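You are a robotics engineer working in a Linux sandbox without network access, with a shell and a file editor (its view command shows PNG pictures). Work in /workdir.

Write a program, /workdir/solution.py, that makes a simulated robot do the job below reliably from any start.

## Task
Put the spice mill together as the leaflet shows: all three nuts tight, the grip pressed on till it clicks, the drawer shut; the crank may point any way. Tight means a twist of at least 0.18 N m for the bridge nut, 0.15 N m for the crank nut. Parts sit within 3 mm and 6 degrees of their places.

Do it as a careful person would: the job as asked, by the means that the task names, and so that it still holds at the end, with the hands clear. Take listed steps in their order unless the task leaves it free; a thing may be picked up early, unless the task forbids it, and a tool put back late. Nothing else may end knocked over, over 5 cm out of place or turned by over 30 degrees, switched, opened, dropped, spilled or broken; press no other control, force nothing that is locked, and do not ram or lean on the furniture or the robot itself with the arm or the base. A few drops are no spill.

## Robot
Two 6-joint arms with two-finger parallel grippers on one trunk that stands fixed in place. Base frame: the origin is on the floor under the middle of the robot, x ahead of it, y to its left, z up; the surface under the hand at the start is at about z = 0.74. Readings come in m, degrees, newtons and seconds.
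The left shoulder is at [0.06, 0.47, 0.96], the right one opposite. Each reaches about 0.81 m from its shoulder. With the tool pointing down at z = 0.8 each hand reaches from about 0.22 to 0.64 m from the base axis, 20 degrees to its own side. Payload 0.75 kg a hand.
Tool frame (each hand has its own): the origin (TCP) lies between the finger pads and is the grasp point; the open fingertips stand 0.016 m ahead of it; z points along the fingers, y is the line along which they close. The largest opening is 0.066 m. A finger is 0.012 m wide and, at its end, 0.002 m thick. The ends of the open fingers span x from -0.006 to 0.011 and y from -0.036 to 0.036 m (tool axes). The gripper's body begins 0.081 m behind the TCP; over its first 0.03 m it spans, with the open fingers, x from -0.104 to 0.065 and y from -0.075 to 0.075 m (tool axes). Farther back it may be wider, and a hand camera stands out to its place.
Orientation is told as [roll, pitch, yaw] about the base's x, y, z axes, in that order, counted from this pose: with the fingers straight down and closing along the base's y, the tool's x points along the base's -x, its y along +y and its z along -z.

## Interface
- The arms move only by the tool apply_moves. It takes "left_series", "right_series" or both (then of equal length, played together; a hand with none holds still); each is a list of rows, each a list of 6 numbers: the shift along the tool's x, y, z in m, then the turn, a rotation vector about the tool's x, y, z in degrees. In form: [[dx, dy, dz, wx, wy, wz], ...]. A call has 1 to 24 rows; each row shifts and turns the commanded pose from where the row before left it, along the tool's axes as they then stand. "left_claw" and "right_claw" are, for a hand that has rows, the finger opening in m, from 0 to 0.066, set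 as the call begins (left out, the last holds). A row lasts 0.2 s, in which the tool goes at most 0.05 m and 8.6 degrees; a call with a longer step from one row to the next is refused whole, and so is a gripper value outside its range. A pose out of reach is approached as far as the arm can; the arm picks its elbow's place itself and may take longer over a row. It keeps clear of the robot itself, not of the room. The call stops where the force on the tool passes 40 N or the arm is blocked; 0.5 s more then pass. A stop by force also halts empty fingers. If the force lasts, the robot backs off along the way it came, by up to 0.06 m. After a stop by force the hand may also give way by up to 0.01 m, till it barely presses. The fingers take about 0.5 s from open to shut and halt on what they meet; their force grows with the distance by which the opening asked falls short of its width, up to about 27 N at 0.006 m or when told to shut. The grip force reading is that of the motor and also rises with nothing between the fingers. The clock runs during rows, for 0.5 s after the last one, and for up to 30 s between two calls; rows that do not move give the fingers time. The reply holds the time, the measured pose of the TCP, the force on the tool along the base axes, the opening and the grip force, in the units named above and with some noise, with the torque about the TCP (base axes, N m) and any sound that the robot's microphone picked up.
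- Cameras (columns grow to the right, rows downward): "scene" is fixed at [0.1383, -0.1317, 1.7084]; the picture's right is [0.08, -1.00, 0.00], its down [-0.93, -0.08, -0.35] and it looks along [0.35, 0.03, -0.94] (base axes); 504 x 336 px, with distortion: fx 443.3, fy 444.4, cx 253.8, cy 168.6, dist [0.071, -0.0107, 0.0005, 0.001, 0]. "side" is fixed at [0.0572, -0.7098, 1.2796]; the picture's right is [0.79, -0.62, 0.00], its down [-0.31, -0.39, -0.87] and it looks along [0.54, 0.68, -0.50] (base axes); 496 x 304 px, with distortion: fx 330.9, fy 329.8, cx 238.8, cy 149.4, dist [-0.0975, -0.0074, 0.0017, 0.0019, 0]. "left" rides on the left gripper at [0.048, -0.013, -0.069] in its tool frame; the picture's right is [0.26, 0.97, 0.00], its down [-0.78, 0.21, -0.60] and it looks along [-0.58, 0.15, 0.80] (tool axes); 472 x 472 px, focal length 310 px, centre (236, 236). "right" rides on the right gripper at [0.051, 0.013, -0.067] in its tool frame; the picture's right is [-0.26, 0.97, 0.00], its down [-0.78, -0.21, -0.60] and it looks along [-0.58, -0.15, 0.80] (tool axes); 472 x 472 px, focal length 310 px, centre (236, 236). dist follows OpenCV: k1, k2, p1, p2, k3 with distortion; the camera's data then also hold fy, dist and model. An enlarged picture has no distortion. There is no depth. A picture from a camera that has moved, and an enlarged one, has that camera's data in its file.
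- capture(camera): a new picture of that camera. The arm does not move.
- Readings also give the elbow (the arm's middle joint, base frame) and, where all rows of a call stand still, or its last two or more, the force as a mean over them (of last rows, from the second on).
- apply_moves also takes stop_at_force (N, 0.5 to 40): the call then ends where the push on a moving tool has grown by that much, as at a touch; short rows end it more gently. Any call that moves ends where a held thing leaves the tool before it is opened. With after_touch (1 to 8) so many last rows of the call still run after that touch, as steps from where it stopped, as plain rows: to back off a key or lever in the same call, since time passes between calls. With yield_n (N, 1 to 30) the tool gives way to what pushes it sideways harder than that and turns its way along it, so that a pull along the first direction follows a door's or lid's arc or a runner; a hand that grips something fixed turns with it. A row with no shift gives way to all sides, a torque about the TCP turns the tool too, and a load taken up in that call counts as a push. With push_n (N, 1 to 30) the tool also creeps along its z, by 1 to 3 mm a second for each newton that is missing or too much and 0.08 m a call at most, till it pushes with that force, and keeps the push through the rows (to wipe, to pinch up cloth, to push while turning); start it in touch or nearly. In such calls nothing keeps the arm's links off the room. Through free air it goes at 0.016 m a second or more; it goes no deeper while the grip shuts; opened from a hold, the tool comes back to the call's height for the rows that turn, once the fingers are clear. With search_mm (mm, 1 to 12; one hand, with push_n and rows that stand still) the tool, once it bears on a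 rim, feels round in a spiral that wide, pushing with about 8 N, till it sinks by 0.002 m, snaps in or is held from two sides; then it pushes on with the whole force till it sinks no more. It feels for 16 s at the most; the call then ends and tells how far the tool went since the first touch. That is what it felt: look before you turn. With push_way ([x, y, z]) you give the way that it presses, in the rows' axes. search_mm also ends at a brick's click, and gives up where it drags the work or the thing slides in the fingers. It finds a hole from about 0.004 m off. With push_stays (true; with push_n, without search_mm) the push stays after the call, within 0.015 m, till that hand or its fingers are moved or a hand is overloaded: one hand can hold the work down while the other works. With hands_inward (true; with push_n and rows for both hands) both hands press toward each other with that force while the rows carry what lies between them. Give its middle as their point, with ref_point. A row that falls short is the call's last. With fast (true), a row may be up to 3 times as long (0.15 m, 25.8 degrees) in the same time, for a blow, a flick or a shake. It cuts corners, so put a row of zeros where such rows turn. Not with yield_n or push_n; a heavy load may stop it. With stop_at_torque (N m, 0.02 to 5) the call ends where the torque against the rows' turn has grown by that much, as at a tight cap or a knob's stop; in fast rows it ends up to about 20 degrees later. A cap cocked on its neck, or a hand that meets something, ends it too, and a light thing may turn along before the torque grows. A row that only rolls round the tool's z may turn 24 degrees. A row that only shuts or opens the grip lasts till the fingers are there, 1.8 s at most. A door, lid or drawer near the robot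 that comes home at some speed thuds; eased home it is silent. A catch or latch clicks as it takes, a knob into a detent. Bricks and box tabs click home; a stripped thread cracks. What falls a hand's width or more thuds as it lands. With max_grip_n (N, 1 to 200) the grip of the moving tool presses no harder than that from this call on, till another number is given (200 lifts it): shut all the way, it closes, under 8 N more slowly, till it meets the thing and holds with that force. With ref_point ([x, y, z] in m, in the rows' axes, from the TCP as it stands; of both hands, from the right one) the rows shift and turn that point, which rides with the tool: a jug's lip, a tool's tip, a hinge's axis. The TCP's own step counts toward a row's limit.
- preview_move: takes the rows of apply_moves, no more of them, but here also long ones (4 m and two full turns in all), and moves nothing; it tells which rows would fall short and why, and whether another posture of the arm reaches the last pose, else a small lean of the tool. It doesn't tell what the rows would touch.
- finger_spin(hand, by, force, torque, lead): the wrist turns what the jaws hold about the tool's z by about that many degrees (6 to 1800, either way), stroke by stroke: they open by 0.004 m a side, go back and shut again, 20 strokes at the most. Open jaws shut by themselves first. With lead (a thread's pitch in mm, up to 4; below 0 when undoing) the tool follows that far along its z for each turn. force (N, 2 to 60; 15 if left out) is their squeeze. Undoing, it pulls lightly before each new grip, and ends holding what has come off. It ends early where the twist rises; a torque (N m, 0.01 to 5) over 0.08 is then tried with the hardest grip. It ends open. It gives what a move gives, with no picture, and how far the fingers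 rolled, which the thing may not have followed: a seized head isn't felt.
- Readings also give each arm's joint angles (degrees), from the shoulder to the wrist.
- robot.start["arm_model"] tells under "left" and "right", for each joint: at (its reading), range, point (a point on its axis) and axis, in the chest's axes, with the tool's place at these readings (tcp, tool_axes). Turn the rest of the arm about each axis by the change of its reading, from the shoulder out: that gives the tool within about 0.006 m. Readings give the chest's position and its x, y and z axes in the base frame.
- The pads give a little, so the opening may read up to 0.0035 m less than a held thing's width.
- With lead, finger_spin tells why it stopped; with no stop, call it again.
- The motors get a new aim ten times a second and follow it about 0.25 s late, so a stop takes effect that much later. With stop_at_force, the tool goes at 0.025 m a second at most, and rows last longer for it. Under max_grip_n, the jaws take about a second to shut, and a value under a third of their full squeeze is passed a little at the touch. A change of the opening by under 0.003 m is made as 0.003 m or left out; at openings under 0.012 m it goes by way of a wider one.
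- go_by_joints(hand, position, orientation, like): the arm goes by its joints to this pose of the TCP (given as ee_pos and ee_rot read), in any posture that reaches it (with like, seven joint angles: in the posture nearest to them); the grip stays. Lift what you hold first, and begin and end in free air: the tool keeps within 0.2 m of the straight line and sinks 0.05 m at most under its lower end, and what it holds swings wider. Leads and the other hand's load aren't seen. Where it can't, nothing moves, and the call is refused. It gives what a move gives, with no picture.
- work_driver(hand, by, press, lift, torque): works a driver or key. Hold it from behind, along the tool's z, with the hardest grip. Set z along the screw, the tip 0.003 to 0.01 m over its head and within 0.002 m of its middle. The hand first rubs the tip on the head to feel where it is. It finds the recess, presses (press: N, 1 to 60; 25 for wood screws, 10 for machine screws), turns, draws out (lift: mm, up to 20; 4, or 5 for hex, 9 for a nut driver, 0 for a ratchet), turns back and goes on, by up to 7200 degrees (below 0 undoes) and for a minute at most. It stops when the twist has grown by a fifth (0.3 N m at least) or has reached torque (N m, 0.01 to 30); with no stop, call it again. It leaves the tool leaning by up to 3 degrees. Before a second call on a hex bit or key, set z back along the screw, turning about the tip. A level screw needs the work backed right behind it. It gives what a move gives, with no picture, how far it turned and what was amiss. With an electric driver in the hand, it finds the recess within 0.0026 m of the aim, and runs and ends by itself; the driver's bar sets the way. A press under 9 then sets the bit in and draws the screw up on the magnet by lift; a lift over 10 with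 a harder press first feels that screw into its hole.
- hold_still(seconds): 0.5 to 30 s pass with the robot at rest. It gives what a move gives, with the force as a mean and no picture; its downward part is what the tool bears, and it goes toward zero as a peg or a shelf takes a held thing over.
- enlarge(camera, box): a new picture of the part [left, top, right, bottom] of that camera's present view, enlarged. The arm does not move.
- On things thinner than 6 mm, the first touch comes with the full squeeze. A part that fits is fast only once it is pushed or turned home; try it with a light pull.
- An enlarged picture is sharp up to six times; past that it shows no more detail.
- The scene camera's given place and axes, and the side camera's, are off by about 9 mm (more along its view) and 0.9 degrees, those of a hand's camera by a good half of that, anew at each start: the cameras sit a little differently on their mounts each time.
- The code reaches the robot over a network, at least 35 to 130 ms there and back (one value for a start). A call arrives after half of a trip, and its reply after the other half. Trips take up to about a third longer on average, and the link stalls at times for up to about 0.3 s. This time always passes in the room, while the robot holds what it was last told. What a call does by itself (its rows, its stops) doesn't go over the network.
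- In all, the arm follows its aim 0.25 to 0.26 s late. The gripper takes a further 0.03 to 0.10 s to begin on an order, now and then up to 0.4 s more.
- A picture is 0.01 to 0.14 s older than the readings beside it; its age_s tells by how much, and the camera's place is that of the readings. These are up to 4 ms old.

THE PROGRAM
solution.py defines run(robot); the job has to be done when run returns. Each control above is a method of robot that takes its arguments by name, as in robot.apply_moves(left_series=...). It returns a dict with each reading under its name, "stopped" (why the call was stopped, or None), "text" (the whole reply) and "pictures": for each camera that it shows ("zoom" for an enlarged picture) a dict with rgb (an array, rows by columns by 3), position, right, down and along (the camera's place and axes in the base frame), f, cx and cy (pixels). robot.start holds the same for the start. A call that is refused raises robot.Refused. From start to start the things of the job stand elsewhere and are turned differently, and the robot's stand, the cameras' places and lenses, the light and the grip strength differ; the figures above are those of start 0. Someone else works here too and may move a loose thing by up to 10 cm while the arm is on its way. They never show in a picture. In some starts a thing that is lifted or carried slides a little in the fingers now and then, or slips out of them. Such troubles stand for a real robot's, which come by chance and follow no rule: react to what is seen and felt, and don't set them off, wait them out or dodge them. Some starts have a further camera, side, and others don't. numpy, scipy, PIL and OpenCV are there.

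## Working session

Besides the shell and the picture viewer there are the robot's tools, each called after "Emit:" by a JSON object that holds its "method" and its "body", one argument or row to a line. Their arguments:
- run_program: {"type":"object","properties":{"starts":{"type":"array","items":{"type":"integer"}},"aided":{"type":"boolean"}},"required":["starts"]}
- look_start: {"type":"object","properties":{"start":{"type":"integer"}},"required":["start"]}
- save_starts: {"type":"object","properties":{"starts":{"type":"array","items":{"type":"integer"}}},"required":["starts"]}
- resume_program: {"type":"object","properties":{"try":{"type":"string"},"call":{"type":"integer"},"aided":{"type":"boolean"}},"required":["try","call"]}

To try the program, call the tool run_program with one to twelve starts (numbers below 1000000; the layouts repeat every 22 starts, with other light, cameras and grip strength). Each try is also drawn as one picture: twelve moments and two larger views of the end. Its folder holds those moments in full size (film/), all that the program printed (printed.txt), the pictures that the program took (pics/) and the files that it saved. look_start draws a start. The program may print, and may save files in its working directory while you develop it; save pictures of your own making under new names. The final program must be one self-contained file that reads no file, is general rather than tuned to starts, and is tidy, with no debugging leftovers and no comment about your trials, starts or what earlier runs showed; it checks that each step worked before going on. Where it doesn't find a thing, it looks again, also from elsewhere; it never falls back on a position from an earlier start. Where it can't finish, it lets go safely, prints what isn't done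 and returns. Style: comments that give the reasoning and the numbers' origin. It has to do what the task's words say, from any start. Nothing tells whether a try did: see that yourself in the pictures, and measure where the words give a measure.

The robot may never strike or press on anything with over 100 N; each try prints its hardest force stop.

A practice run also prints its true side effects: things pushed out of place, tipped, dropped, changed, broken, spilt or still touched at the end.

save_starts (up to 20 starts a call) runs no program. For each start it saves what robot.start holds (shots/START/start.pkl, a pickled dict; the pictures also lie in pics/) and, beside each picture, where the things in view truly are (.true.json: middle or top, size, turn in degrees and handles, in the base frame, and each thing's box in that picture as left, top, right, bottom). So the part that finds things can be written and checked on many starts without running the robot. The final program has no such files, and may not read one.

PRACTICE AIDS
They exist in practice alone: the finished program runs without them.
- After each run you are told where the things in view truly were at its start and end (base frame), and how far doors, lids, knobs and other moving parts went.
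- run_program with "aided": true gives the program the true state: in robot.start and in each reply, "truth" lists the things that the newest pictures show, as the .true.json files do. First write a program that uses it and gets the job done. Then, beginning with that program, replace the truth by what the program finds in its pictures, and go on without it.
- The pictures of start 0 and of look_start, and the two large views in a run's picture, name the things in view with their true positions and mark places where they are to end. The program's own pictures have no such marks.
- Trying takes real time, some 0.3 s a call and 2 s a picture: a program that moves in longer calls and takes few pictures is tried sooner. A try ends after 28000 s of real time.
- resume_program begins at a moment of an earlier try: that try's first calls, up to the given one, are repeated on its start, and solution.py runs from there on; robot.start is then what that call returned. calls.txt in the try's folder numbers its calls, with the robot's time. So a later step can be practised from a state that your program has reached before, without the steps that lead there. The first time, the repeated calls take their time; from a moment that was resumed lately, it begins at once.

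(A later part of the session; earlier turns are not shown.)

```bash
cd /workdir && cat src/30_arm.py src/40_plan.py src/50_survey.py
```

```text
# ---------------------------------------------------------------------------------------------------------------
# The arms.  The links' lengths and the joints' ranges are those of robot.start["arm_model"].
# ---------------------------------------------------------------------------------------------------------------

SHOULDERS = {'left': np.array([60, 470, 960.0]), 'right': np.array([60, -470, 960.0])}
UPPER_ARM, ELBOW_KINK, FOREARM, HAND = np.hypot(60, 300), np.degrees(np.arctan2(60, 300)), 300, 200
# The ranges less a margin for sag and corrections; elbow and wrist also keep away from straight.
LOWEST, HIGHEST = np.array([-120, -95, 28, -150, 14, -168]), np.array([120, 67, 165, 150, 122, 168])
OPEN = 66


def forward(q, side):
    """The pose that the robot reads at joint angles q, in its base frame."""
    return (shift(*SHOULDERS[side]) @ turn(2, q[0]) @ turn(1, q[1]) @ shift(60, 0, 300) @ turn(1, q[2])
            @ shift(z=FOREARM) @ turn(2, q[3]) @ turn(1, q[4]) @ turn(2, q[5]) @ shift(z=HAND))


def inverse(M, side):
    """The joint angles for such a pose, elbow up; the elbow is straight where the pose is out of reach."""
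    wrist = M[:3, 3] - HAND * M[:3, 2] - SHOULDERS[side]
    bend = np.arccos(np.clip((wrist @ wrist - UPPER_ARM ** 2 - FOREARM ** 2) / (2 * UPPER_ARM * FOREARM), -1, 1))
    q1, q3 = heading(wrist), np.degrees(bend) + ELBOW_KINK
    q2 = (heading((wrist[2], norm(wrist[:2]))) - ELBOW_KINK
          - heading((UPPER_ARM + FOREARM * np.cos(bend), FOREARM * np.sin(bend))))
    W = (turn(2, q1) @ turn(1, q2 + q3)).T @ pose(M[:3, :3])
    return np.array([q1, q2, q3, heading(W[:2, 2]), slant(W), heading((-W[2, 0], W[2, 1]))])


class Arm:
    """One arm with its gripper and camera.

    The true tool pose is base @ forward(read angles + offsets) @ tool; calibration finds all three.  Moves are
    always counted from the pose that is read, so whatever the last move fell short by is made up in the next.
    """

    def __init__(self, robot, side):
        self.robot, self.side = robot, side
        self.base, self.offsets, self.tool = np.eye(4), np.zeros(6), np.eye(4)
        self.held = None
        self.take(robot.start)
        self.mount = inv(self.reading) @ camera_pose(robot.start['pictures'][side])
        self.eye = self.mount
        self.lens = robot.start['pictures'][side]

    def take(self, reply):
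        R = Rotation.from_euler('xyz', reply[self.side + '_ee_rot'], degrees=True).as_matrix() @ np.diag([-1, 1, -1])
        self.reading = pose(R, np.array(reply[self.side + '_ee_pos']) * 1e3)
        self.width = reply[self.side + '_gripper_width'] * 1e3
        self.force = np.array(reply[self.side + '_ft_force'], float)
        self.torque = np.array(reply[self.side + '_wrist_torque'], float)
        self.reply = reply

    def pose_at(self, q):
        return self.base @ forward(q + self.offsets, self.side) @ self.tool

    def joints_for(self, P):
        return inverse(inv(self.base) @ P @ inv(self.tool), self.side) - self.offsets

    @property
    def joints(self):
        return inverse(self.reading, self.side)

    @property
    def pose(self):
        return self.pose_at(self.joints)

    @property
    def shoulder(self):
        return apply(self.base, SHOULDERS[self.side])

    def margin(self, P):
        """How many degrees the joints have to spare at a pose."""
        q = self.joints_for(P)
        return min((q - LOWEST).min(), (HIGHEST - q).min())

    def play(self, readings, claw=None, **options):
        """Moves through poses as the robot would read them.  Tells whether the move ran to its end."""
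        for first in range(0, len(readings), 24):
            last, rows = self.reading, []
            for M in readings[first:first + 24]:
                row = to_vector(inv(last) @ M)
                # What the arm lags by comes on top of the first row, which must stay within a row's limits.
                row /= max(1, max(norm(row[:3]) / 48, norm(row[3:]) / 8.4) / (3 if options.get('fast') else 1))
                rows.append([float(v) for v in (*row[:3] / 1e3, *row[3:])])
                last = last @ from_vector(row)
            order = {self.side + '_series': rows, **options}
            if claw is not None:
                order[self.side + '_claw'] = float(np.clip(claw, 0, OPEN)) / 1e3
            self.take(self.robot.apply_moves(**order))
            if self.reply['stopped']:
                return False
        return True

    def follow(self, poses, claw=None, **options):
        return self.play([forward(self.joints_for(P), self.side) for P in poses], claw, **options)

    def line(self, P, step=12.0, claw=None, **options):
        """Goes straight to a pose in rows of about step."""
        start = self.pose
        way = gap(start, P)
        n = int(max(norm(way[:3]) / step, norm(way[3:]) / min(step, 6))) + 1
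        return self.follow([moved(start, way * (i + 1) / n) for i in range(n)], claw, **options)

    def swing(self, q, claw=None):
        """Goes to joint angles, turning all joints evenly; it starts and ends softly."""
        start = self.joints
        probe = [forward(start + (q - start) * t, self.side) for t in np.linspace(0, 1, 9)]
        ways = np.array([gap(a, b) for a, b in zip(probe, probe[1:])])
        n = int(8 * max(norm(ways[:, :3], axis=1).max() / 40, norm(ways[:, 3:], axis=1).max() / 7)) + 3
        speed = np.r_[0.3, np.ones(n - 2), 0.3]
        return self.play([forward(start + (q - start) * t, self.side) for t in np.cumsum(speed) / speed.sum()], claw)

    def jaws(self, width, **options):
        self.play([self.reading] * 2, width, **options)

    def settle(self, P, within=0.6, above=1.5, below=1.5, tries=8):
        """Creeps to a pose through the joints' friction.  It nears the height from above, where the lag is least."""
        for _ in range(tries):
            way = gap(self.pose, P)
            if -above < way[2] < below:
                if norm(way[:2]) < within and norm(way[3:]) < 0.7:
                    break
                way[2] = 0
            way[2] *= 0.7 if way[2] < 0 else 1.3
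            self.line(moved(self.pose, way), 2)

    @property
    def bearing(self):
        """Whether the hand presses down on something: in free air the joints' friction reads as 3 N at most."""
        return self.force[2] > 5

    def ease(self):
        """Takes the downward push off, so that the hand doesn't drop when it lets go.  It gives 1 mm for up to 1.3 N."""
        for _ in range(5):
            if self.force[2] < 3:
                break
            self.line(shift(z=self.force[2] - 1) @ self.pose, 6)

    def fingers(self, tool, shapes=FINGER_MASKS):
        return [(shape, tool @ shift(y=side * self.width / 2)) for shape, side in zip(shapes, (1, -1))]

    def look(self, at=None, size=None):
        """A view from the hand's camera; with a point, enlarged to about size (mm) around it."""
        if at is None:
            picture = self.robot.capture(camera=self.side)['pictures'][self.side]
        else:
            whole = View(self.lens, self.pose @ self.eye)
            half = np.clip(0.5 * size * whole.f / norm(at - whole.camera[:3, 3]), 45, whole.size.min() / 2)
            u = np.clip(whole.pixels(at), half, whole.size - half)
            box = [int(v) for v in (*(u - half), *(u + half))]
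            picture = self.robot.enlarge(camera=self.side, box=box)['pictures']['zoom']
        self.reading = camera_pose(picture) @ inv(self.mount)
        if self.held:
            self.held[0].pose = self.pose @ self.held[1]
        view = View(picture, self.pose @ self.eye, self.fingers(self.pose))
        view.joints = self.joints
        return view

    def find_eye(self):
        """Finds how the camera really sits on the hand, from the fingers' outlines at three openings."""
        sights = []
        for width in (26, 45, OPEN):
            self.jaws(width)
            view = self.look()
            view.camera, view.blockers = self.mount, []
            sights += [(view, shape, offset) for shape, offset in self.fingers(np.eye(4), FINGERS)]
        # The mount is off by up to 10 mm, mostly along the view, and by about half a degree.
        fits = [fit(sights, shift(*self.mount[:3, 2] * depth), np.eye(4), (3, 3, 6, 0.4, 0.4, 0.4), self.mount,
                    reaches=(30, 20, 14, 10, 6, 4, 3, 2, 2)) for depth in (-9, -3, 3, 9)]
        best = max(fits, key=lambda f: f.score)
        self.eye = inv(best.pose) @ self.mount
        return best.score
# ---------------------------------------------------------------------------------------------------------------
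# Room: what the hand must keep clear of, and the grasps
# ---------------------------------------------------------------------------------------------------------------

def post(r, z0, z1, x=0, y=0):
    return x - r, x + r, y - r, y + r, z0, z1, r


# Boxes (x0, x1, y0, y1, z0, z1, radius of the upright edges) that enclose each thing.
SOLIDS = {
    'mill': [(-84, 56, -66, 66, 0, PORCH, 6), (-42, 42, -46, 46, 0, TOP, 0), (-48, 48, -60, 60, 58, TOP, 6),
             *(post(r, TOP, z, y=y) for y in (-STUD_Y, STUD_Y) for r, z in ((3, STUD_TIP), (6, TOP + 4)))],
    'block': [(-35, 35, -35, 35, 0, 18, 6)],
    'drawer': [(-36, 36, -29, 29, 0, 31, 0), (-54, -36, -9, 9, 7, 24, 3)],
    'spindle': [post(13, 0, 10), post(5, -11, 106)],
    'ring': [post(21, 0, 26)],
    'hopper': [post(34, 17, 34), post(29, 0, 17)],
    'bridge': [(-60, 60, -12, 12, 0, 14, 11)],
    'nut': [post(13, 0, 16)],
    'crank': [post(11, 0, 11.5), (0, 79, -7, 7, 0, 9.5, 6), post(3, 0, 24.5, x=70)],
    'cap': [post(12.5, 0, 18)],
    'grip': [post(13.4, 9, 33), post(10, 0, 9)],
    'leaflet': [(-3, 100, -213, 213, 0, 312, 0)],
    'stand': [(-300, 208, -700, 700, 0, 843, 0)],       # the plate that carries the arms, in the base frame
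}


def grid(x0, x1, y0, y1, z0, z1, step):
    """Points on the faces of a box."""
    axes = [np.linspace(a, b, int((b - a) / step) + 2) for a, b in ((x0, x1), (y0, y1), (z0, z1))]
    points = np.stack(np.meshgrid(*axes), -1).reshape(-1, 3)
    return points[((points == (x0, y0, z0)) | (points == (x1, y1, z1))).any(1)]


def finger_points():
    """Points on the finger at +y when shut; its sections are (z, x0, x1, y0, y1)."""
    sections = np.array([(-81, -25, 25, 5, 26), (-55, -32, 32, 5, 27), (-35, -23, 16, 4, 25), (16, -5, 6, 0, 2)])
    rows = [[np.interp(z, sections[:, 0], column) for column in sections.T[1:]] + [z, z]
            for z in np.linspace(-81, 16, 17)]
    return np.unique(np.vstack([grid(*row, 7) for row in rows]), axis=0)


FINGER_POINTS = finger_points()
# The fingers' rail, the hand's camera, the wrist, and the large camera mount.
HAND_POINTS = np.vstack([grid(-24, 24, -76, 76, -107, -80, 10), grid(25, 66, -24, 24, -92, -66, 10),
                         grid(-34, 34, -28, 28, -215, -107, 14), grid(-110, -34, -34, 34, -152, -103, 14)])


LOOSE = ('drawer', 'block', 'hopper', 'bridge', 'crank', 'ring', 'nut', 'nut', 'cap', 'grip', 'spindle')


class Thing:
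    def __init__(self, kind, M):
        self.kind, self.pose, self.shape, self.loose = kind, M, SHAPES.get(kind), kind in LOOSE

    @property
    def middle(self):
        return apply(self.pose, self.shape.middle)


class Room:
    """The table and some things on it."""

    def __init__(self, things):
        self.boxes = []
        for thing in things:
            for *bounds, r in SOLIDS[thing.kind]:
                low, high = np.array(bounds[::2], float), np.array(bounds[1::2], float)
                self.boxes.append((inv(thing.pose @ shift(*(low + high) / 2)), (high - low) / 2 - (r, r, 0), r))

    def distance(self, points, limit=30.0):
        """The least distance from some points to the things, up to a limit."""
        middle = (points.min(0) + points.max(0)) / 2
        radius = norm(points - middle, axis=1).max()
        for frame, half, r in self.boxes:
            if norm(np.maximum(abs(apply(frame, middle)) - half, 0)) - r - radius < limit:
                d = abs(apply(frame, points)) - half
                flat = np.hypot(*np.maximum(d[:, :2], 0).T) + np.minimum(d[:, :2].max(1), 0) - r
                both = np.hypot(np.maximum(flat, 0), np.maximum(d[:, 2], 0)) + np.minimum(np.maximum(flat, d[:, 2]), 0)
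                limit = min(limit, both.min())
        return limit

    def clearance(self, P, opening):
        """How near the hand comes to anything.  Only the fingertips are let near the table."""
        finger = FINGER_POINTS + (0, opening / 2, 0)
        fingers, hand = apply(P, np.vstack([finger, finger * (1, -1, 1)])), apply(P, HAND_POINTS)
        return min(self.distance(fingers), self.distance(hand) - 2, hand[:, 2].min() - 2, 8 * fingers[:, 2].min())


class Grasp:
    """The tool's pose on a part, the part's width there, the opening to come with, and how little it is liked."""

    def __init__(self, M, width, opening, cost):
        self.pose, self.width, self.opening, self.cost = M, width, opening, cost


PAD = 9         # how far ahead of the TCP the fingers bear on a part: they taper, and meet it near their tips
TILTS = (10, 20, 30, 38, 45, 52)


def pinch(point, azimuth, tilt, width, cost=0.0, spare=16):
    return Grasp(lean(point, azimuth, tilt) @ shift(z=-PAD), width, min(width + spare, OPEN), cost + abs(tilt - 25) / 30)


def grasps_for(kind):
    if kind == 'drawer':
        return [pinch((-18, 0, 18), azimuth, tilt, 56) for azimuth in (0, 180) for tilt in TILTS]
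    if kind == 'spindle':
        return [pinch((0, 0, 66), 0, tilt, 10, spare=24) for tilt in TILTS]
    if kind == 'ring':
        return [pinch((0, 0, 21), 0, tilt, 42, spare=14) for tilt in TILTS]
    if kind == 'hopper':
        # Wider than the jaws open, it is taken by its wall, which flares by 14 degrees near the rim.
        return [Grasp(shift(0, side * 31.6, 29) @ turn(0, -side * 14) @ lean((0, 0, 0), 0, tilt) @ shift(z=-PAD - 1),
                      3, 22, tilt / 30) for side in (1, -1) for tilt in (0, *TILTS)]
    if kind == 'bridge':
        return [pinch((x, 0, 12), 0, tilt, 24, (x / 25) ** 2) for x in (0, -14, -28, -40) for tilt in TILTS]
    if kind == 'nut':
        return [pinch((0, 0, 11), 0, tilt, 26) for tilt in TILTS]
    if kind == 'cap':
        return [pinch((0, 0, 11), 0, tilt, 25) for tilt in TILTS]
    if kind == 'crank':
        return [pinch((x, 0, 10.5), azimuth, tilt, 14) for x, azimuth in ((20, 0), (26, 180)) for tilt in TILTS]
    # The grip lies on its side, so the fingers come at it from any angle to its axis.
    return [pinch((0, 0, 21), 0, tilt, 26.8, abs(abs(tilt) - 55) / 60 - abs(tilt - 25) / 30 + 0.5 * (tilt < 0))
            for tilt in (-100, -85, -70, -55, -45, -35, -26, 40, 50, 60, 70, 80, 90, 100, 110, 120, 127)]
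# ---------------------------------------------------------------------------------------------------------------
# Searching a whole picture: colour proposes places, the edge fit confirms them
# ---------------------------------------------------------------------------------------------------------------

TABLE_Z = 740
# The mat around the mill, as far as the job's things can lie on it: x and y in the mill's frame.
WORK_AREA = (-260, 260, -440, 470)

# Tints as log(red / green), log(blue / green) and log(brightness), each less the mat's, and their spreads.
# Taken against the mat they hardly depend on the light or the camera.
WOOD, BLACK = ((0.39, -0.28, -0.1), (0.12, 0.14, 0.6)), ((0.13, 0.12, -0.65), (0.09, 0.09, 0.4))
TINTS = {'mill': ((0.41, -0.12, -0.5), (0.12, 0.1, 0.5)), 'block': WOOD, 'drawer': WOOD, 'grip': WOOD,
         'hopper': ((0.7, -0.63, -0.9), (0.22, 0.35, 0.7)), 'crank': ((1.0, 0.02, -0.3), (0.3, 0.18, 0.7)),
         'nut': ((0.3, -0.75, 0), (0.17, 0.3, 0.8)), 'ring': ((0.08, 0.08, -0.4), (0.09, 0.09, 0.8)),
         'bridge': BLACK, 'cap': BLACK}
# After how many degrees a thing looks the same again, and in what steps its heading is tried.
TURNS = {'mill': (360, 12), 'block': (90, 10), 'drawer': (360, 10), 'bridge': (180, 6), 'crank': (360, 8),
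         'grip': (360, 20), 'cap': (60, 20), 'hopper': (1, 1), 'ring': (1, 1), 'nut': (1, 1), 'spindle': (1, 1)}
# How a thing lies on the table.  The grip rests on its bulge and the rim of its narrow end, which tilts it 14 degrees.
RESTS = {kind: np.eye(4) for kind in SHAPES}
RESTS['grip'] = shift(-16, 0, 7.9) @ turn(1, 76)
RESTS['leaflet'] = turn(1, 30)


def overview(robot, corners):
    """One sharp picture without distortion of the scene within some corners (base frame), joined from enlargements."""
    lens = robot.start['pictures']['scene']
    p = apply(inv(camera_pose(lens)), corners)
    p = p[:, :2] / p[:, 2:]
    r2, (k1, k2) = (p ** 2).sum(1, keepdims=True), lens.get('dist', (0, 0))[:2]
    u = p * (1 + k1 * r2 + k2 * r2 ** 2) * lens['f'] + (lens['cx'], lens['cy'])
    wanted = cv2.convexHull(u.astype(np.float32))
    size = np.array(lens['rgb'].shape[1::-1])
    tile = size // 4                    # four times enlarged, a pixel is about 0.7 mm
    last = np.clip(u.max(0) - tile, 0, size - tile)
    first = np.clip(u.min(0), 0, last)
    counts = np.ceil((last - first) / (tile - 8)).astype(int) + 1
    tiles = []
    for x in np.linspace(first[0], last[0], counts[0]).astype(int):
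        for y in np.linspace(first[1], last[1], counts[1]).astype(int):
            if cv2.intersectConvexConvex(wanted, np.float32(oblong(x, x + tile[0], y, y + tile[1])))[0] > 0:
                box = [int(v) for v in (x, y, x + tile[0], y + tile[1])]
                tiles.append(robot.enlarge(camera='scene', box=box)['pictures']['zoom'])
    f = tiles[0]['f']
    spans = np.array([[(np.array(corner) - (t['cx'], t['cy'])) * f / t['f']
                       for corner in ((0, 0), t['rgb'].shape[1::-1])] for t in tiles])
    origin = spans[:, 0].min(0)
    size = tuple(int(v) for v in spans[:, 1].max(0) - origin)
    total, weight = 0, 1e-6
    for t, span in zip(tiles, spans):
        k = f / t['f']
        to_whole = np.c_[np.eye(2) * k, span[0] - origin + (k - 1) / 2]
        inside = np.pad(np.ones(np.subtract(t['rgb'].shape[:2], 2), np.uint8), 1)
        share = cv2.warpAffine(cv2.distanceTransform(inside, cv2.DIST_C, 3), to_whole, size)[..., None]
        total = total + share * cv2.warpAffine(t['rgb'], to_whole, size, flags=cv2.INTER_CUBIC)
        weight = weight + share
    return dict(tiles[0], rgb=(total / weight).astype(np.uint8), cx=-origin[0], cy=-origin[1])


class Tints:
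    """A view's colours as tints against the mat, at half its size."""

    def __init__(self, view, area=WORK_AREA):
        self.view = view
        log = np.log(view.image[::2, ::2] + 4)
        tint = np.stack([log[..., 0] - log[..., 1], log[..., 2] - log[..., 1], log.mean(2)], -1)
        rows, columns = np.indices(tint.shape[:2])
        x, y, _ = np.moveaxis(self.ground(np.stack([columns, rows], -1), 0), -1, 0)
        self.inside = (x > area[0]) & (x < area[1]) & (y > area[2]) & (y < area[3]) & (tint[..., 2] > 2.2)
        green = self.inside & (tint[..., 0] + tint[..., 1] < -0.1)
        self.tint = tint - (np.median(tint[green], 0) if green.any() else 0)
        self.mat = np.exp(-0.5 * ((self.tint[..., :2] / 0.07) ** 2).sum(2))

    def ground(self, u, z):
        """Where the rays through some pixels meet the height z."""
        view = self.view
        rays = np.concatenate([(2 * u - view.centre) / view.f, np.ones_like(u[..., :1])], -1) @ view.camera[:3, :3].T
        return view.camera[:3, 3] + rays * (z - view.camera[2, 3]) / np.minimum(rays[..., 2:], -1e-3)

    def likeness(self, kind):
        middle, spread = TINTS[kind]
        return np.exp(-0.5 * (((self.tint - middle) / spread) ** 2).sum(2)) * (1 - self.mat)

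    def covered(self, things):
        mask = np.zeros(self.mat.shape, np.uint8)
        for shape, M in things:
            for triangle in np.int32(self.view.pixels(apply(M, shape.points)).clip(-9999, 9999) / 2)[shape.triangles]:
                cv2.fillConvexPoly(mask, triangle, 1)
        return mask > 0

    def belief(self, kind, found, others):
        """Rates a fit from 0 to 1: by its edges, the colour within them, and a change of colour outside."""
        likeness, free = self.likeness(kind), ~self.covered([*others, *self.view.blockers])
        whole = self.covered([(SHAPES[kind], found.pose)])
        around = (cv2.dilate(whole.view(np.uint8), np.ones((9, 9))) > 0) & ~whole & free
        if (whole & free).sum() < 0.45 * whole.sum() or not around.any():
            return 0.0
        inside, outside = likeness[whole & free].mean(), likeness[around].mean()
        return found.score * float(np.clip((inside - outside) / (0.12 if kind == 'ring' else 0.25), 0, 1))

    def search(self, kind, others, sigma):
        """The likeliest fit of a thing that lies on the table, and the belief in it."""
        shape, view = SHAPES[kind], self.view
        middle = apply(RESTS[kind], shape.middle)
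        scale = view.f / 2 / norm(self.ground(view.size / 4, 0) - view.camera[:3, 3])
        blur = np.clip(0.35 * shape.radius * scale, 2, 30)
        likeness = (self.likeness(kind) * ~self.covered([*others, *view.blockers])).astype(np.float32)
        blobs = (cv2.GaussianBlur(likeness, (0, 0), blur) - cv2.GaussianBlur(likeness, (0, 0), 2.5 * blur)) * self.inside
        best, headings = (0.0, None), range(0, *TURNS[kind])
        for _ in range(4 + 30 // len(headings)):
            _, peak, _, u = cv2.minMaxLoc(blobs)
            if peak < 0.02 or best[0] > 0.7:
                break
            cv2.circle(blobs, u, int(3 * blur), 0, -1)
            x, y, _ = self.ground(np.array(u, float), middle[2])
            guesses = [shift(x, y) @ turn(2, a) @ shift(*-middle[:2]) @ RESTS[kind] for a in headings]
            slid = [view.slide(shape, M, 8 + 0.3 * shape.radius, others) for M in guesses]
            for match, M in sorted(slid, key=lambda s: -s[0])[:2]:
                if match > 0.1:
                    at = apply(M, shape.middle)
                    # Sliding goes across the view; back along the ray, the thing is on the table again.
                    M = shift(*(self.ground(view.pixels(at) / 2, middle[2]) - at)) @ M
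                    found = fit([(view, shape, np.eye(4))], M, M, sigma, pose(None, apply(M, shape.middle)), others)
                    best = max(best, (self.belief(kind, found, others), found), key=lambda b: b[0])
        return best

    def leaflet(self):
        """The leaflet stands behind the mill and faces it; it is matched by its outline alone."""
        view, shape = self.view, SHAPES['leaflet']
        slid = [view.slide(shape, shift(160, y) @ turn(2, a) @ RESTS['leaflet'], 80, step=4)
                for a in range(-30, 31, 2) for y in (-100, 0, 100)]
        fits = []
        for _, M in sorted(slid, key=lambda s: -s[0])[:4]:
            M = shift(*self.ground(view.pixels(M[:3, 3]) / 2, 0) - M[:3, 3]) @ M
            fits.append(fit([(view, shape, np.eye(4))], M, M, (30, 30, 3, 0.5, 1, 5), pose(None, M[:3, 3]),
                            reaches=(24, 16, 10, 6, 4, 3, 2)))
        return max(fits, key=lambda f: f.score)
```

```bash
cd /workdir && cat src/60_job.py src/70_handle.py
```

```text
# ---------------------------------------------------------------------------------------------------------------
# Knowing where things are, and getting about among them
# ---------------------------------------------------------------------------------------------------------------

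PARKED = {'left': np.array([20, -20, 97, 0, 100, 0.0]), 'right': np.array([-20, -20, 97, 0, 100, 0.0])}
MIDDLE = np.array([0, 0, TOP])          # of the mill


class Cell:
    """The two arms and the things on the table."""

    def __init__(self, robot):
        self.robot = robot
        self.arms = [Arm(robot, side) for side in SHOULDERS]
        self.mill, self.stand = Thing('mill', np.eye(4)), Thing('stand', np.eye(4))
        self.things = [self.mill, self.stand]
        self.sightings = []

    def room(self, *without):
        return Room([t for t in self.things if t not in without])

    def scenery(self, *without):
        return [(t.shape, t.pose) for t in self.things if t.shape and t not in without]

    # ----- calibration -----

    def find_mill(self):
        """Finds the mill in the overview, and so where the robot and the scene camera stand in its frame."""
        x0, x1, y0, y1 = area = (300, 720, -300, 300)       # where both arms can work on it
        picture = overview(self.robot, level(oblong(x0 - 100, x1 + 100, y0 - 100, y1 + 100), TABLE_Z))
        view = View(picture, shift(z=-TABLE_Z) @ camera_pose(picture))
        belief, found = Tints(view, area).search('mill', [], (8, 8, 8, 0.5, 0.5, 6))
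        if belief < 0.45:
            raise Trouble('the mill was not found')
        self.scene = inv(found.pose) @ view.camera
        self.base = shift(z=-TABLE_Z) @ turn(2, -heading(found.pose[:2, 0])) @ shift(*-found.pose[:2, 3])
        self.unknowns = np.zeros(28)
        self.solve()

    def solve(self):
        """Fits the robot's place, and each arm's joint offsets and tool offset, to all sightings of the mill."""
        def adopt(x):
            self.stand.pose = shift(*x[:3]) @ turn(2, x[3]) @ self.base
            for i, arm in enumerate(self.arms):
                arm.base = self.stand.pose
                arm.offsets, arm.tool = x[4 + 12 * i:10 + 12 * i], from_vector(x[10 + 12 * i:16 + 12 * i])

        def errors(x):
            adopt(x)
            frame = shift(*MIDDLE)
            rest = [root @ to_vector(inv(frame) @ arm.pose_at(q) @ mill @ frame) for arm, q, mill, root in self.sightings]
            spread = np.r_[25, 25, 3, 1, np.tile([1, 1.5, 2, 3, 3, 3, 2, 2, 2, 0.5, 0.5, 0.5], 2)]
            return np.concatenate([*rest, x / spread])

        self.unknowns = least_squares(errors, self.unknowns, loss='soft_l1', f_scale=2, xtol=1e-4).x
        adopt(self.unknowns)

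    def see_mill(self, arm, sigma=(3, 3, 3, 0.7, 0.7, 0.7), view=None):
        """Where the mill is by this arm's reckoning, here and now; None if it is not made out."""
        view = view or arm.look()
        frame = shift(*MIDDLE)
        found = locate(view, self.mill.shape, np.eye(4), sigma, frame, self.scenery(self.mill))
        if found.score < 0.5 or found.count < 60:
            return None
        # What the arm's model leaves unexplained, 0.5 mm and 0.15 degrees, bounds the worth of a sighting.
        spread = np.linalg.inv(found.weight + 1e-6 * np.eye(6)) + np.diag(np.repeat([0.5, 0.15], 3) ** 2)
        root = np.linalg.cholesky(np.linalg.inv(spread)).T
        self.sightings.append((arm, view.joints, inv(arm.pose_at(view.joints)) @ found.pose, root))
        return found.pose

    def calibrate(self, arm):
        """Looks at the mill in postures that differ in every joint."""
        outward = heading(-arm.shoulder)
        seen = 0
        for tilt, aside, twist, distance in ((25, 0, 0, 190), (40, 30, 0, 170), (10, 35, 25, 170), (5, 0, -30, 150),
                                             (20, -35, -20, 170), (40, -30, 15, 160), (45, 0, 0, 150), (25, 0, 0, 130)):
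            # The camera sees best what lies a little above the fingers' line.
            poses = [lean(MIDDLE, outward + aside * k, tilt + more) @ turn(2, twist * k) @ shift(30, 0, -distance - back)
                     for more, back, k in ((0, 0, 1), (8, 20, 1), (15, 40, 0.8), (20, 80, 0.6), (25, 120, 0.5))]
            poses = [P for P in poses if arm.margin(P) > 0 and self.room().clearance(P, OPEN) > 25]
            if poses:
                self.travel(arm, shift(z=15) @ poses[0])
                arm.line(poses[0])
                if self.see_mill(arm, (20, 20, 15, 3, 3, 3) if seen < 3 else (6, 6, 6, 1.5, 1.5, 1.5)) is not None:
                    seen += 1
                    self.solve()
        if seen < 4:
            raise Trouble(f'the {arm.side} camera did not make out the mill')

    # ----- finding the parts -----

    def outlook(self, arm, point):
        """A pose from which the hand's camera sees a point on the table and what lies around it, or None."""
        room = self.room()
        for tilt in (10, 25, 40):
            for aside in (0, -25, 25, -50, 50):
                P = lean(point, heading(point - arm.shoulder) + aside, tilt) @ shift(20, 0, -240)
                if (arm.margin(P) > 0 and room.clearance(P, OPEN) > 25
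                        and not View(arm.lens, P @ arm.eye).hidden(point[None], self.scenery()).any()):
                    return P

    def views(self):
        """Views of the mat: the scene camera's first, then the hands' of what that one sees worst."""
        for arm in self.arms:
            self.park(arm)
        yield View(overview(self.robot, apply(inv(self.base), level(oblong(*WORK_AREA), 0))), self.scene)
        for arm in self.arms:
            side = np.sign(arm.shoulder[1])
            for x, y in ((85, 20), (-130, 40), (20, 130), (-190, 280), (90, 300)):
                P = self.outlook(arm, np.array([x, side * y, 15]))
                if P is not None:
                    self.travel(arm, P, OPEN)
                    yield arm.look()
            self.park(arm)

    def missing(self):
        kinds = list(LOOSE)
        for thing in self.things:
            if thing.kind in kinds:
                kinds.remove(thing.kind)
        return kinds

    def survey(self):
        """Looks for all things whose place isn't known."""
        for view in self.views():
            tints = Tints(view)
            if not any(t.kind == 'leaflet' for t in self.things):
                found = tints.leaflet()
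                if found.score > 0.7 and found.count > 80:
                    self.things.append(Thing('leaflet', found.pose))
            for kind in self.missing():
                if kind != 'spindle':
                    belief, found = tints.search(kind, self.scenery(), (4, 4, 2, 0.5, 0.5, 8))
                    print('survey', kind, round(belief, 2), found and to_vector(found.pose))
                    if belief > 0.3:
                        self.things.append(Thing(kind, found.pose))
                        if kind == 'block':
                            self.things.append(Thing('spindle', found.pose @ shift(z=18)))
            if not self.missing():
                break

    def loose(self, kind):
        """The loose things of a kind."""
        if kind in self.missing():
            self.survey()
        things = [t for t in self.things if t.kind == kind and t.loose]
        if not things:
            raise Trouble(f'the {kind} was not found')
        return things

    # ----- getting about -----

    def raised(self, arm, P, height):
        """A pose higher up, drawn in toward the shoulder as far as the reach asks."""
        inward = (arm.shoulder - P[:3, 3]) * (1, 1, 0)
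        for share in np.arange(0, 0.3, 0.02):
            higher = shift(*inward * share + (0, 0, height)) @ P
            if arm.margin(higher) > -3:
                break
        return higher

    def travel(self, arm, P, claw=None):
        """Takes the hand, and what it holds, to a pose over all that is in the way."""
        room, start = self.room(*[arm.held[0]] if arm.held else []), arm.pose
        opening = max(arm.width, claw or 0)

        def clearance(M):
            if arm.held is None:
                return room.clearance(M, opening)
            load = apply(M @ arm.held[1], arm.held[0].shape.points)
            return min(room.clearance(M, opening), room.distance(load), load[:, 2].min())

        def shortfall(route):
            stops, worst = [arm.joints, *route], 0
            for a, b in zip(stops, stops[1:]):
                for t in np.linspace(0, 1, int(abs(b - a).max() / 2) + 2)[1:]:
                    M = arm.pose_at(a + (b - a) * t)
                    # The arm strays the more, the farther it is from either end.
                    wanted = min(25, *(c + 0.2 * norm(M[:3, 3] - end[:3, 3]) for c, end in ends))
                    worst = max(worst, wanted - clearance(M))
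            return worst

        ends, best = [(clearance(M), M) for M in (start, P)], None
        for height in (0, 60, 110, 160, 210, 260, 310):
            route = [arm.joints_for(self.raised(arm, M, height - M[2, 3])) for M in (start, P) if height > M[2, 3] + 15]
            route.append(arm.joints_for(P))
            short = shortfall(route)
            if best is None or short < best[0]:
                best = short, route
            if short < 2:
                break
        for q in best[1]:
            if not arm.swing(q, claw):
                raise Trouble(f'the {arm.side} arm was stopped on its way: {arm.reply["stopped"]}')

    def park(self, arm):
        if abs(arm.joints - PARKED[arm.side]).max() > 6:
            self.travel(arm, arm.pose_at(PARKED[arm.side]))
# ---------------------------------------------------------------------------------------------------------------
# Choosing grasps, picking a part up and setting it down
# ---------------------------------------------------------------------------------------------------------------

APPROACH = 55       # the hand comes in along its fingers from this far, where its camera sees all of a part


class Hold:
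    """An arm and a grasp that can take or leave a part at a pose, and how awkward that is."""

    def __init__(self, cost, arm, grasp, M, stroke=0):
        self.cost, self.arm, self.grasp, self.pose, self.stroke = cost, arm, grasp, M, stroke


def spins(kind):
    """The turns about a part's own axis that leave it as it is."""
    return range(0, 360, {'drawer': 360, 'crank': 360, 'bridge': 180, 'cap': 60}.get(kind, 10))


def easiest(arm, grasp, room, opening, options):
    """The least awkward of some options (the part's pose, the tool's path), by joint margins and clearance."""
    rated = []
    for M, path in options:
        q = arm.joints_for(path[0])
        if (q > LOWEST).all() and (q < HIGHEST).all():
            margin = min(arm.margin(P) for P in path)
            if margin > -2:
                rated.append((max(0, 1 - margin / 12) + (abs(q[3]) + abs(q[5])) / 300, M, path))
    best = Hold(np.inf, arm, grasp, None)
    for cost, M, path in sorted(rated, key=lambda r: r[0]):
        crowding = 0
        for P in path:
            if cost + crowding < best.cost:
                clear = room.clearance(P, opening)
                crowding = max(crowding, 2 * max(0, 1 - clear / 12) ** 2 if clear > 2.5 else np.inf)
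        if cost + crowding < best.cost:
            best = Hold(cost + crowding, arm, grasp, M)
    return best


def hold_on_table(arm, grasp, kind, M, room):
    options = []
    for spin in spins(kind):
        P = M @ turn(2, spin) @ grasp.pose
        # A lying part is taken with the jaws about level.
        if abs(P[2, 1]) < (0.1 if slant(M) > 45 else 0.3) and P[2, 2] < -0.3:
            options.append((M @ turn(2, spin), [P, P @ shift(z=-18), P @ shift(z=-APPROACH), shift(z=25) @ P]))
    return easiest(arm, grasp, room, grasp.opening, options)


def hold_on_mill(goals, way_out, arm, grasp, room):
    """The part comes to one of its goals against way_out, a shift; the hand leaves along its fingers."""
    options = [(goal, [goal @ grasp.pose, goal @ grasp.pose @ shift(z=-25),
                       *(shift(*np.multiply(way_out, k)) @ goal @ grasp.pose for k in (0.25, 0.5, 1))]) for goal in goals]
    return easiest(arm, grasp, room, min(grasp.width + 8, OPEN), options)


# A nut on its thread is held this much nearer the fingertips than it is carried, which keeps them 6 mm off its seat.
SHALLOW = shift(z=-4.5)


def hold_for_turning(seat, arm, grasp, room):
    """The longest stroke about a nut's axis, up to 144 degrees; the pose is the nut's where the stroke begins."""
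    def free(angle):
        path = [seat @ turn(2, angle) @ shift(z=height) @ grasp.pose @ SHALLOW for height in (0, 10, 22)]
        return all(arm.margin(P) > 0 for P in path) and all(room.clearance(P, grasp.opening) > 3.5 for P in path)

    angles = heading(seat[:3, 3] - arm.shoulder) + np.arange(-120, 121, 6)
    angles = np.array([a for a in angles if free(a)])
    run = max(np.split(angles, np.flatnonzero(np.diff(angles) > 7) + 1), key=len)
    stroke = min(6 * (len(run) - 1), 144)
    if stroke < 36:
        return Hold(np.inf, arm, grasp, None)
    return Hold(200 / stroke - 1, arm, grasp, seat @ turn(2, run.mean() + stroke / 2), stroke)


class Handler(Cell):
    def plan(self, thing, leave):
        """The legs (a hold to take, a hold to leave) that bring a part to the mill: one, or two by way of the table.

        leave(arm, grasp, room) gives the hold at the mill.
        """
        room, kind = self.room(thing), thing.kind
        ways = [(arm, grasp) for arm in self.arms for grasp in grasps_for(kind)]
        takes = [hold_on_table(arm, grasp, kind, thing.pose, room) for arm, grasp in ways]
        leaves = [leave(arm, grasp, room) for arm, grasp in ways]

        def cost(leg):
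            return leg[0].cost + leg[1].cost + leg[0].grasp.cost

        best = [min(zip(takes, leaves), key=cost)]
        takes, leaves = (sorted((h for h in holds if h.cost < np.inf), key=lambda h: h.cost + h.grasp.cost)[:4]
                         for holds in (takes, leaves))
        if not takes or not leaves:
            raise Trouble(f'no hand can {"fit" if takes else "take"} the {kind}')
        # A second leg takes a minute and is one more chance to slip, so it has to be clearly easier.
        limit = cost(best[0]) - 2
        if kind != 'spindle' and limit > sum(h.cost + h.grasp.cost for h in (takes[0], leaves[0])):
            for M in self.free_places(thing, takes[0].arm, leaves[0].arm):
                first = min(((h, hold_on_table(h.arm, h.grasp, kind, M, room)) for h in takes), key=cost)
                if cost(first) < limit:
                    second = min(((hold_on_table(h.arm, h.grasp, kind, M, room), h) for h in leaves), key=cost)
                    if cost(first) + cost(second) < limit:
                        best, limit = [first, second], cost(first) + cost(second) - 0.3
        if cost(best[0]) == np.inf:
            raise Trouble(f'no way was found to bring the {kind} to the mill')
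        return best

    def free_places(self, thing, *arms):
        """Poses on free parts of the mat, those first that the arms reach best."""
        room, middle = self.room(thing), apply(RESTS[thing.kind], thing.shape.middle)
        spots = [np.array([x, y, 5.0]) for x in range(WORK_AREA[0] + 70, 60, 30) for y in range(-300, 301, 30)]
        spots = [p for p in spots if room.distance(p[None], 99) > thing.shape.radius + 22]
        spots.sort(key=lambda p: max(abs(norm((p - arm.shoulder)[:2]) - 450) for arm in arms))
        headings = range(0, TURNS[thing.kind][0], 20)
        return [shift(*p[:2]) @ turn(2, a) @ shift(*-middle[:2]) @ RESTS[thing.kind] for p in spots[:8] for a in headings]

    def see_lying(self, arm, thing, spread):
        view = arm.look(thing.middle, 2.2 * thing.shape.radius + 4 * spread)
        sigma = (spread, spread, 1.5, 0.5, 0.5, spread if TURNS[thing.kind][0] > 1 else 0.1)
        found = locate(view, thing.shape, thing.pose, sigma, others=self.scenery(thing))
        if found.score < 0.3:
            self.things.remove(thing)
            raise Trouble(f'the {thing.kind} is not where it was')
        thing.pose = found.pose

    def see_held(self, arm, spread=1.0):
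        """Measures how the part sits in the fingers."""
        thing, held = arm.held
        view = arm.look(apply(arm.pose @ held, thing.shape.middle), 2.3 * thing.shape.radius)
        tool = arm.pose
        # Between the pads it can slide, and turn about the line along which they close, far more than otherwise.
        found = locate(view, thing.shape, tool @ held, np.array([2, 0.7, 2, 2, 5, 2]) * spread, tool @ shift(z=PAD),
                       self.scenery(thing))
        arm.held = thing, inv(tool) @ found.pose
        return found

    def pick(self, thing, hold):
        arm, grasp = hold.arm, hold.grasp
        for other in self.arms:
            if other is not arm:
                self.park(other)
        thing.pose = hold.pose
        self.travel(arm, shift(z=12) @ thing.pose @ grasp.pose @ shift(z=-APPROACH), OPEN)
        arm.line(thing.pose @ grasp.pose @ shift(z=-APPROACH))
        self.see_lying(arm, thing, 6)
        arm.line(thing.pose @ grasp.pose @ shift(z=-28), 8)
        self.see_lying(arm, thing, 1.5)
        P = thing.pose @ grasp.pose
        arm.settle(P @ shift(z=-22), 1.2, 3, 5)
        arm.line(P @ shift(z=-9), 3, grasp.opening)
        arm.settle(P, 0.8, 1, 2)
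        print('before', gap(P, arm.pose))
        if norm(gap(P, arm.pose)[:3]) > 5:
            raise Trouble(f'the hand did not get to the {thing.kind}')
        arm.jaws(0, max_grip_n=200)
        print('width', arm.width, gap(P, arm.pose))
        if not -4.5 < arm.width - grasp.width < 3:
            raise Trouble(f'the fingers missed the {thing.kind}')
        arm.held = thing, inv(arm.pose) @ thing.pose
        self.lift(arm, 30)
        self.see_held(arm)

    def lift(self, arm, height):
        """Goes straight up.  The shoulder's friction first swallows some 15 mm, so it goes in stages and steers."""
        start = arm.pose
        for _ in range(int(height / 10) + 4):
            left = height - (arm.pose - start)[2, 3]
            if left < 4:
                break
            arm.line(shift(z=height - left + 14) @ start, 4)

    def lower(self, arm, P, slack=3.0, free=0.0, axis=None, step=4.0):
        """Lowers the hand to a pose, or till it bears on something within slack of it.  Gives the height left.

        It steers down to the height free above the pose.  Where a rim holds it up, it feels round in ever wider
        spirals, also turning a little about an upright axis.
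        """
        lag, width = 0.0, 2.5
        while True:
            start = arm.pose
            way = gap(start, P)
            left, stuck = -way[2], arm.bearing or lag > 30
            if left < 1.2 or width > 7 or (stuck and left < slack):
                return left
            if stuck:
                a = np.arange(1, 25) * np.pi / 4
                r = width * np.minimum(a / 12, np.minimum(1, (a[-1] - a) / 2))
                about = start if axis is None else axis
                about, twist = shift(*about[:3, 3]), r * np.sin(a / 3) * (0 if axis is None else 0.5)
                arm.follow([shift(x, y) @ about @ turn(2, t) @ inv(about) @ start
                            for x, y, t in zip(r * np.cos(a), r * np.sin(a), twist)])
                sunk = (start - arm.pose)[2, 3]
                lag, width = lag - sunk, 2.5 if sunk > 3 else width + 1.5
                print('    wiggle', gap(P, arm.pose), round(lag, 1), arm.force)
                continue
            # Steering a part that is caught would only wind the arm up.
            way *= 1 if left > free and lag < 5 else 0
            way[2] = -min(step if lag < 5 else 3, left + 0.5)
            arm.line(moved(start, way), step / 2.5)
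            lag = max(lag - way[2] - (start - arm.pose)[2, 3], 0)
            print('    sink', gap(P, arm.pose), round(lag, 1), arm.force)

    def let_go(self, arm, opening):
        thing, held = arm.held
        arm.ease()
        thing.pose, arm.held = arm.pose @ held, None
        arm.jaws(opening)
        arm.line(shift(z=12) @ arm.pose @ shift(z=-45), 6)

    def set_down(self, hold):
        arm = hold.arm
        thing = arm.held[0]
        self.travel(arm, shift(z=40) @ hold.pose @ inv(arm.held[1]))
        arm.line(shift(z=18) @ hold.pose @ inv(arm.held[1]), 6)
        self.see_held(arm)
        self.lower(arm, hold.pose @ inv(arm.held[1]))
        self.let_go(arm, hold.grasp.opening)
        thing.pose = shift(*(thing.pose - hold.pose)[:2, 3]) @ hold.pose

    def fetch(self, kind, leave):
        """Gets a part into a hand that can bring it to the mill; gives the hold for that."""
        thing = self.loose(kind)[0]
        legs = self.plan(thing, leave)
        print('PLAN', thing.kind, *[f'{a.arm.side} {a.cost:.1f} {b.cost:.1f} {a.grasp.pose[:3, 3]} {180 - slant(a.grasp.pose):.0f} {to_vector(b.pose)}' for a, b in legs])
        if len(legs) > 1:
            self.pick(thing, legs[0][0])
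            self.set_down(legs[0][1])
        take, hold = legs[-1]
        if len(legs) > 1:
            take.pose = shift(*(thing.pose - legs[0][1].pose)[:2, 3]) @ take.pose
        self.pick(thing, take)
        return hold
```

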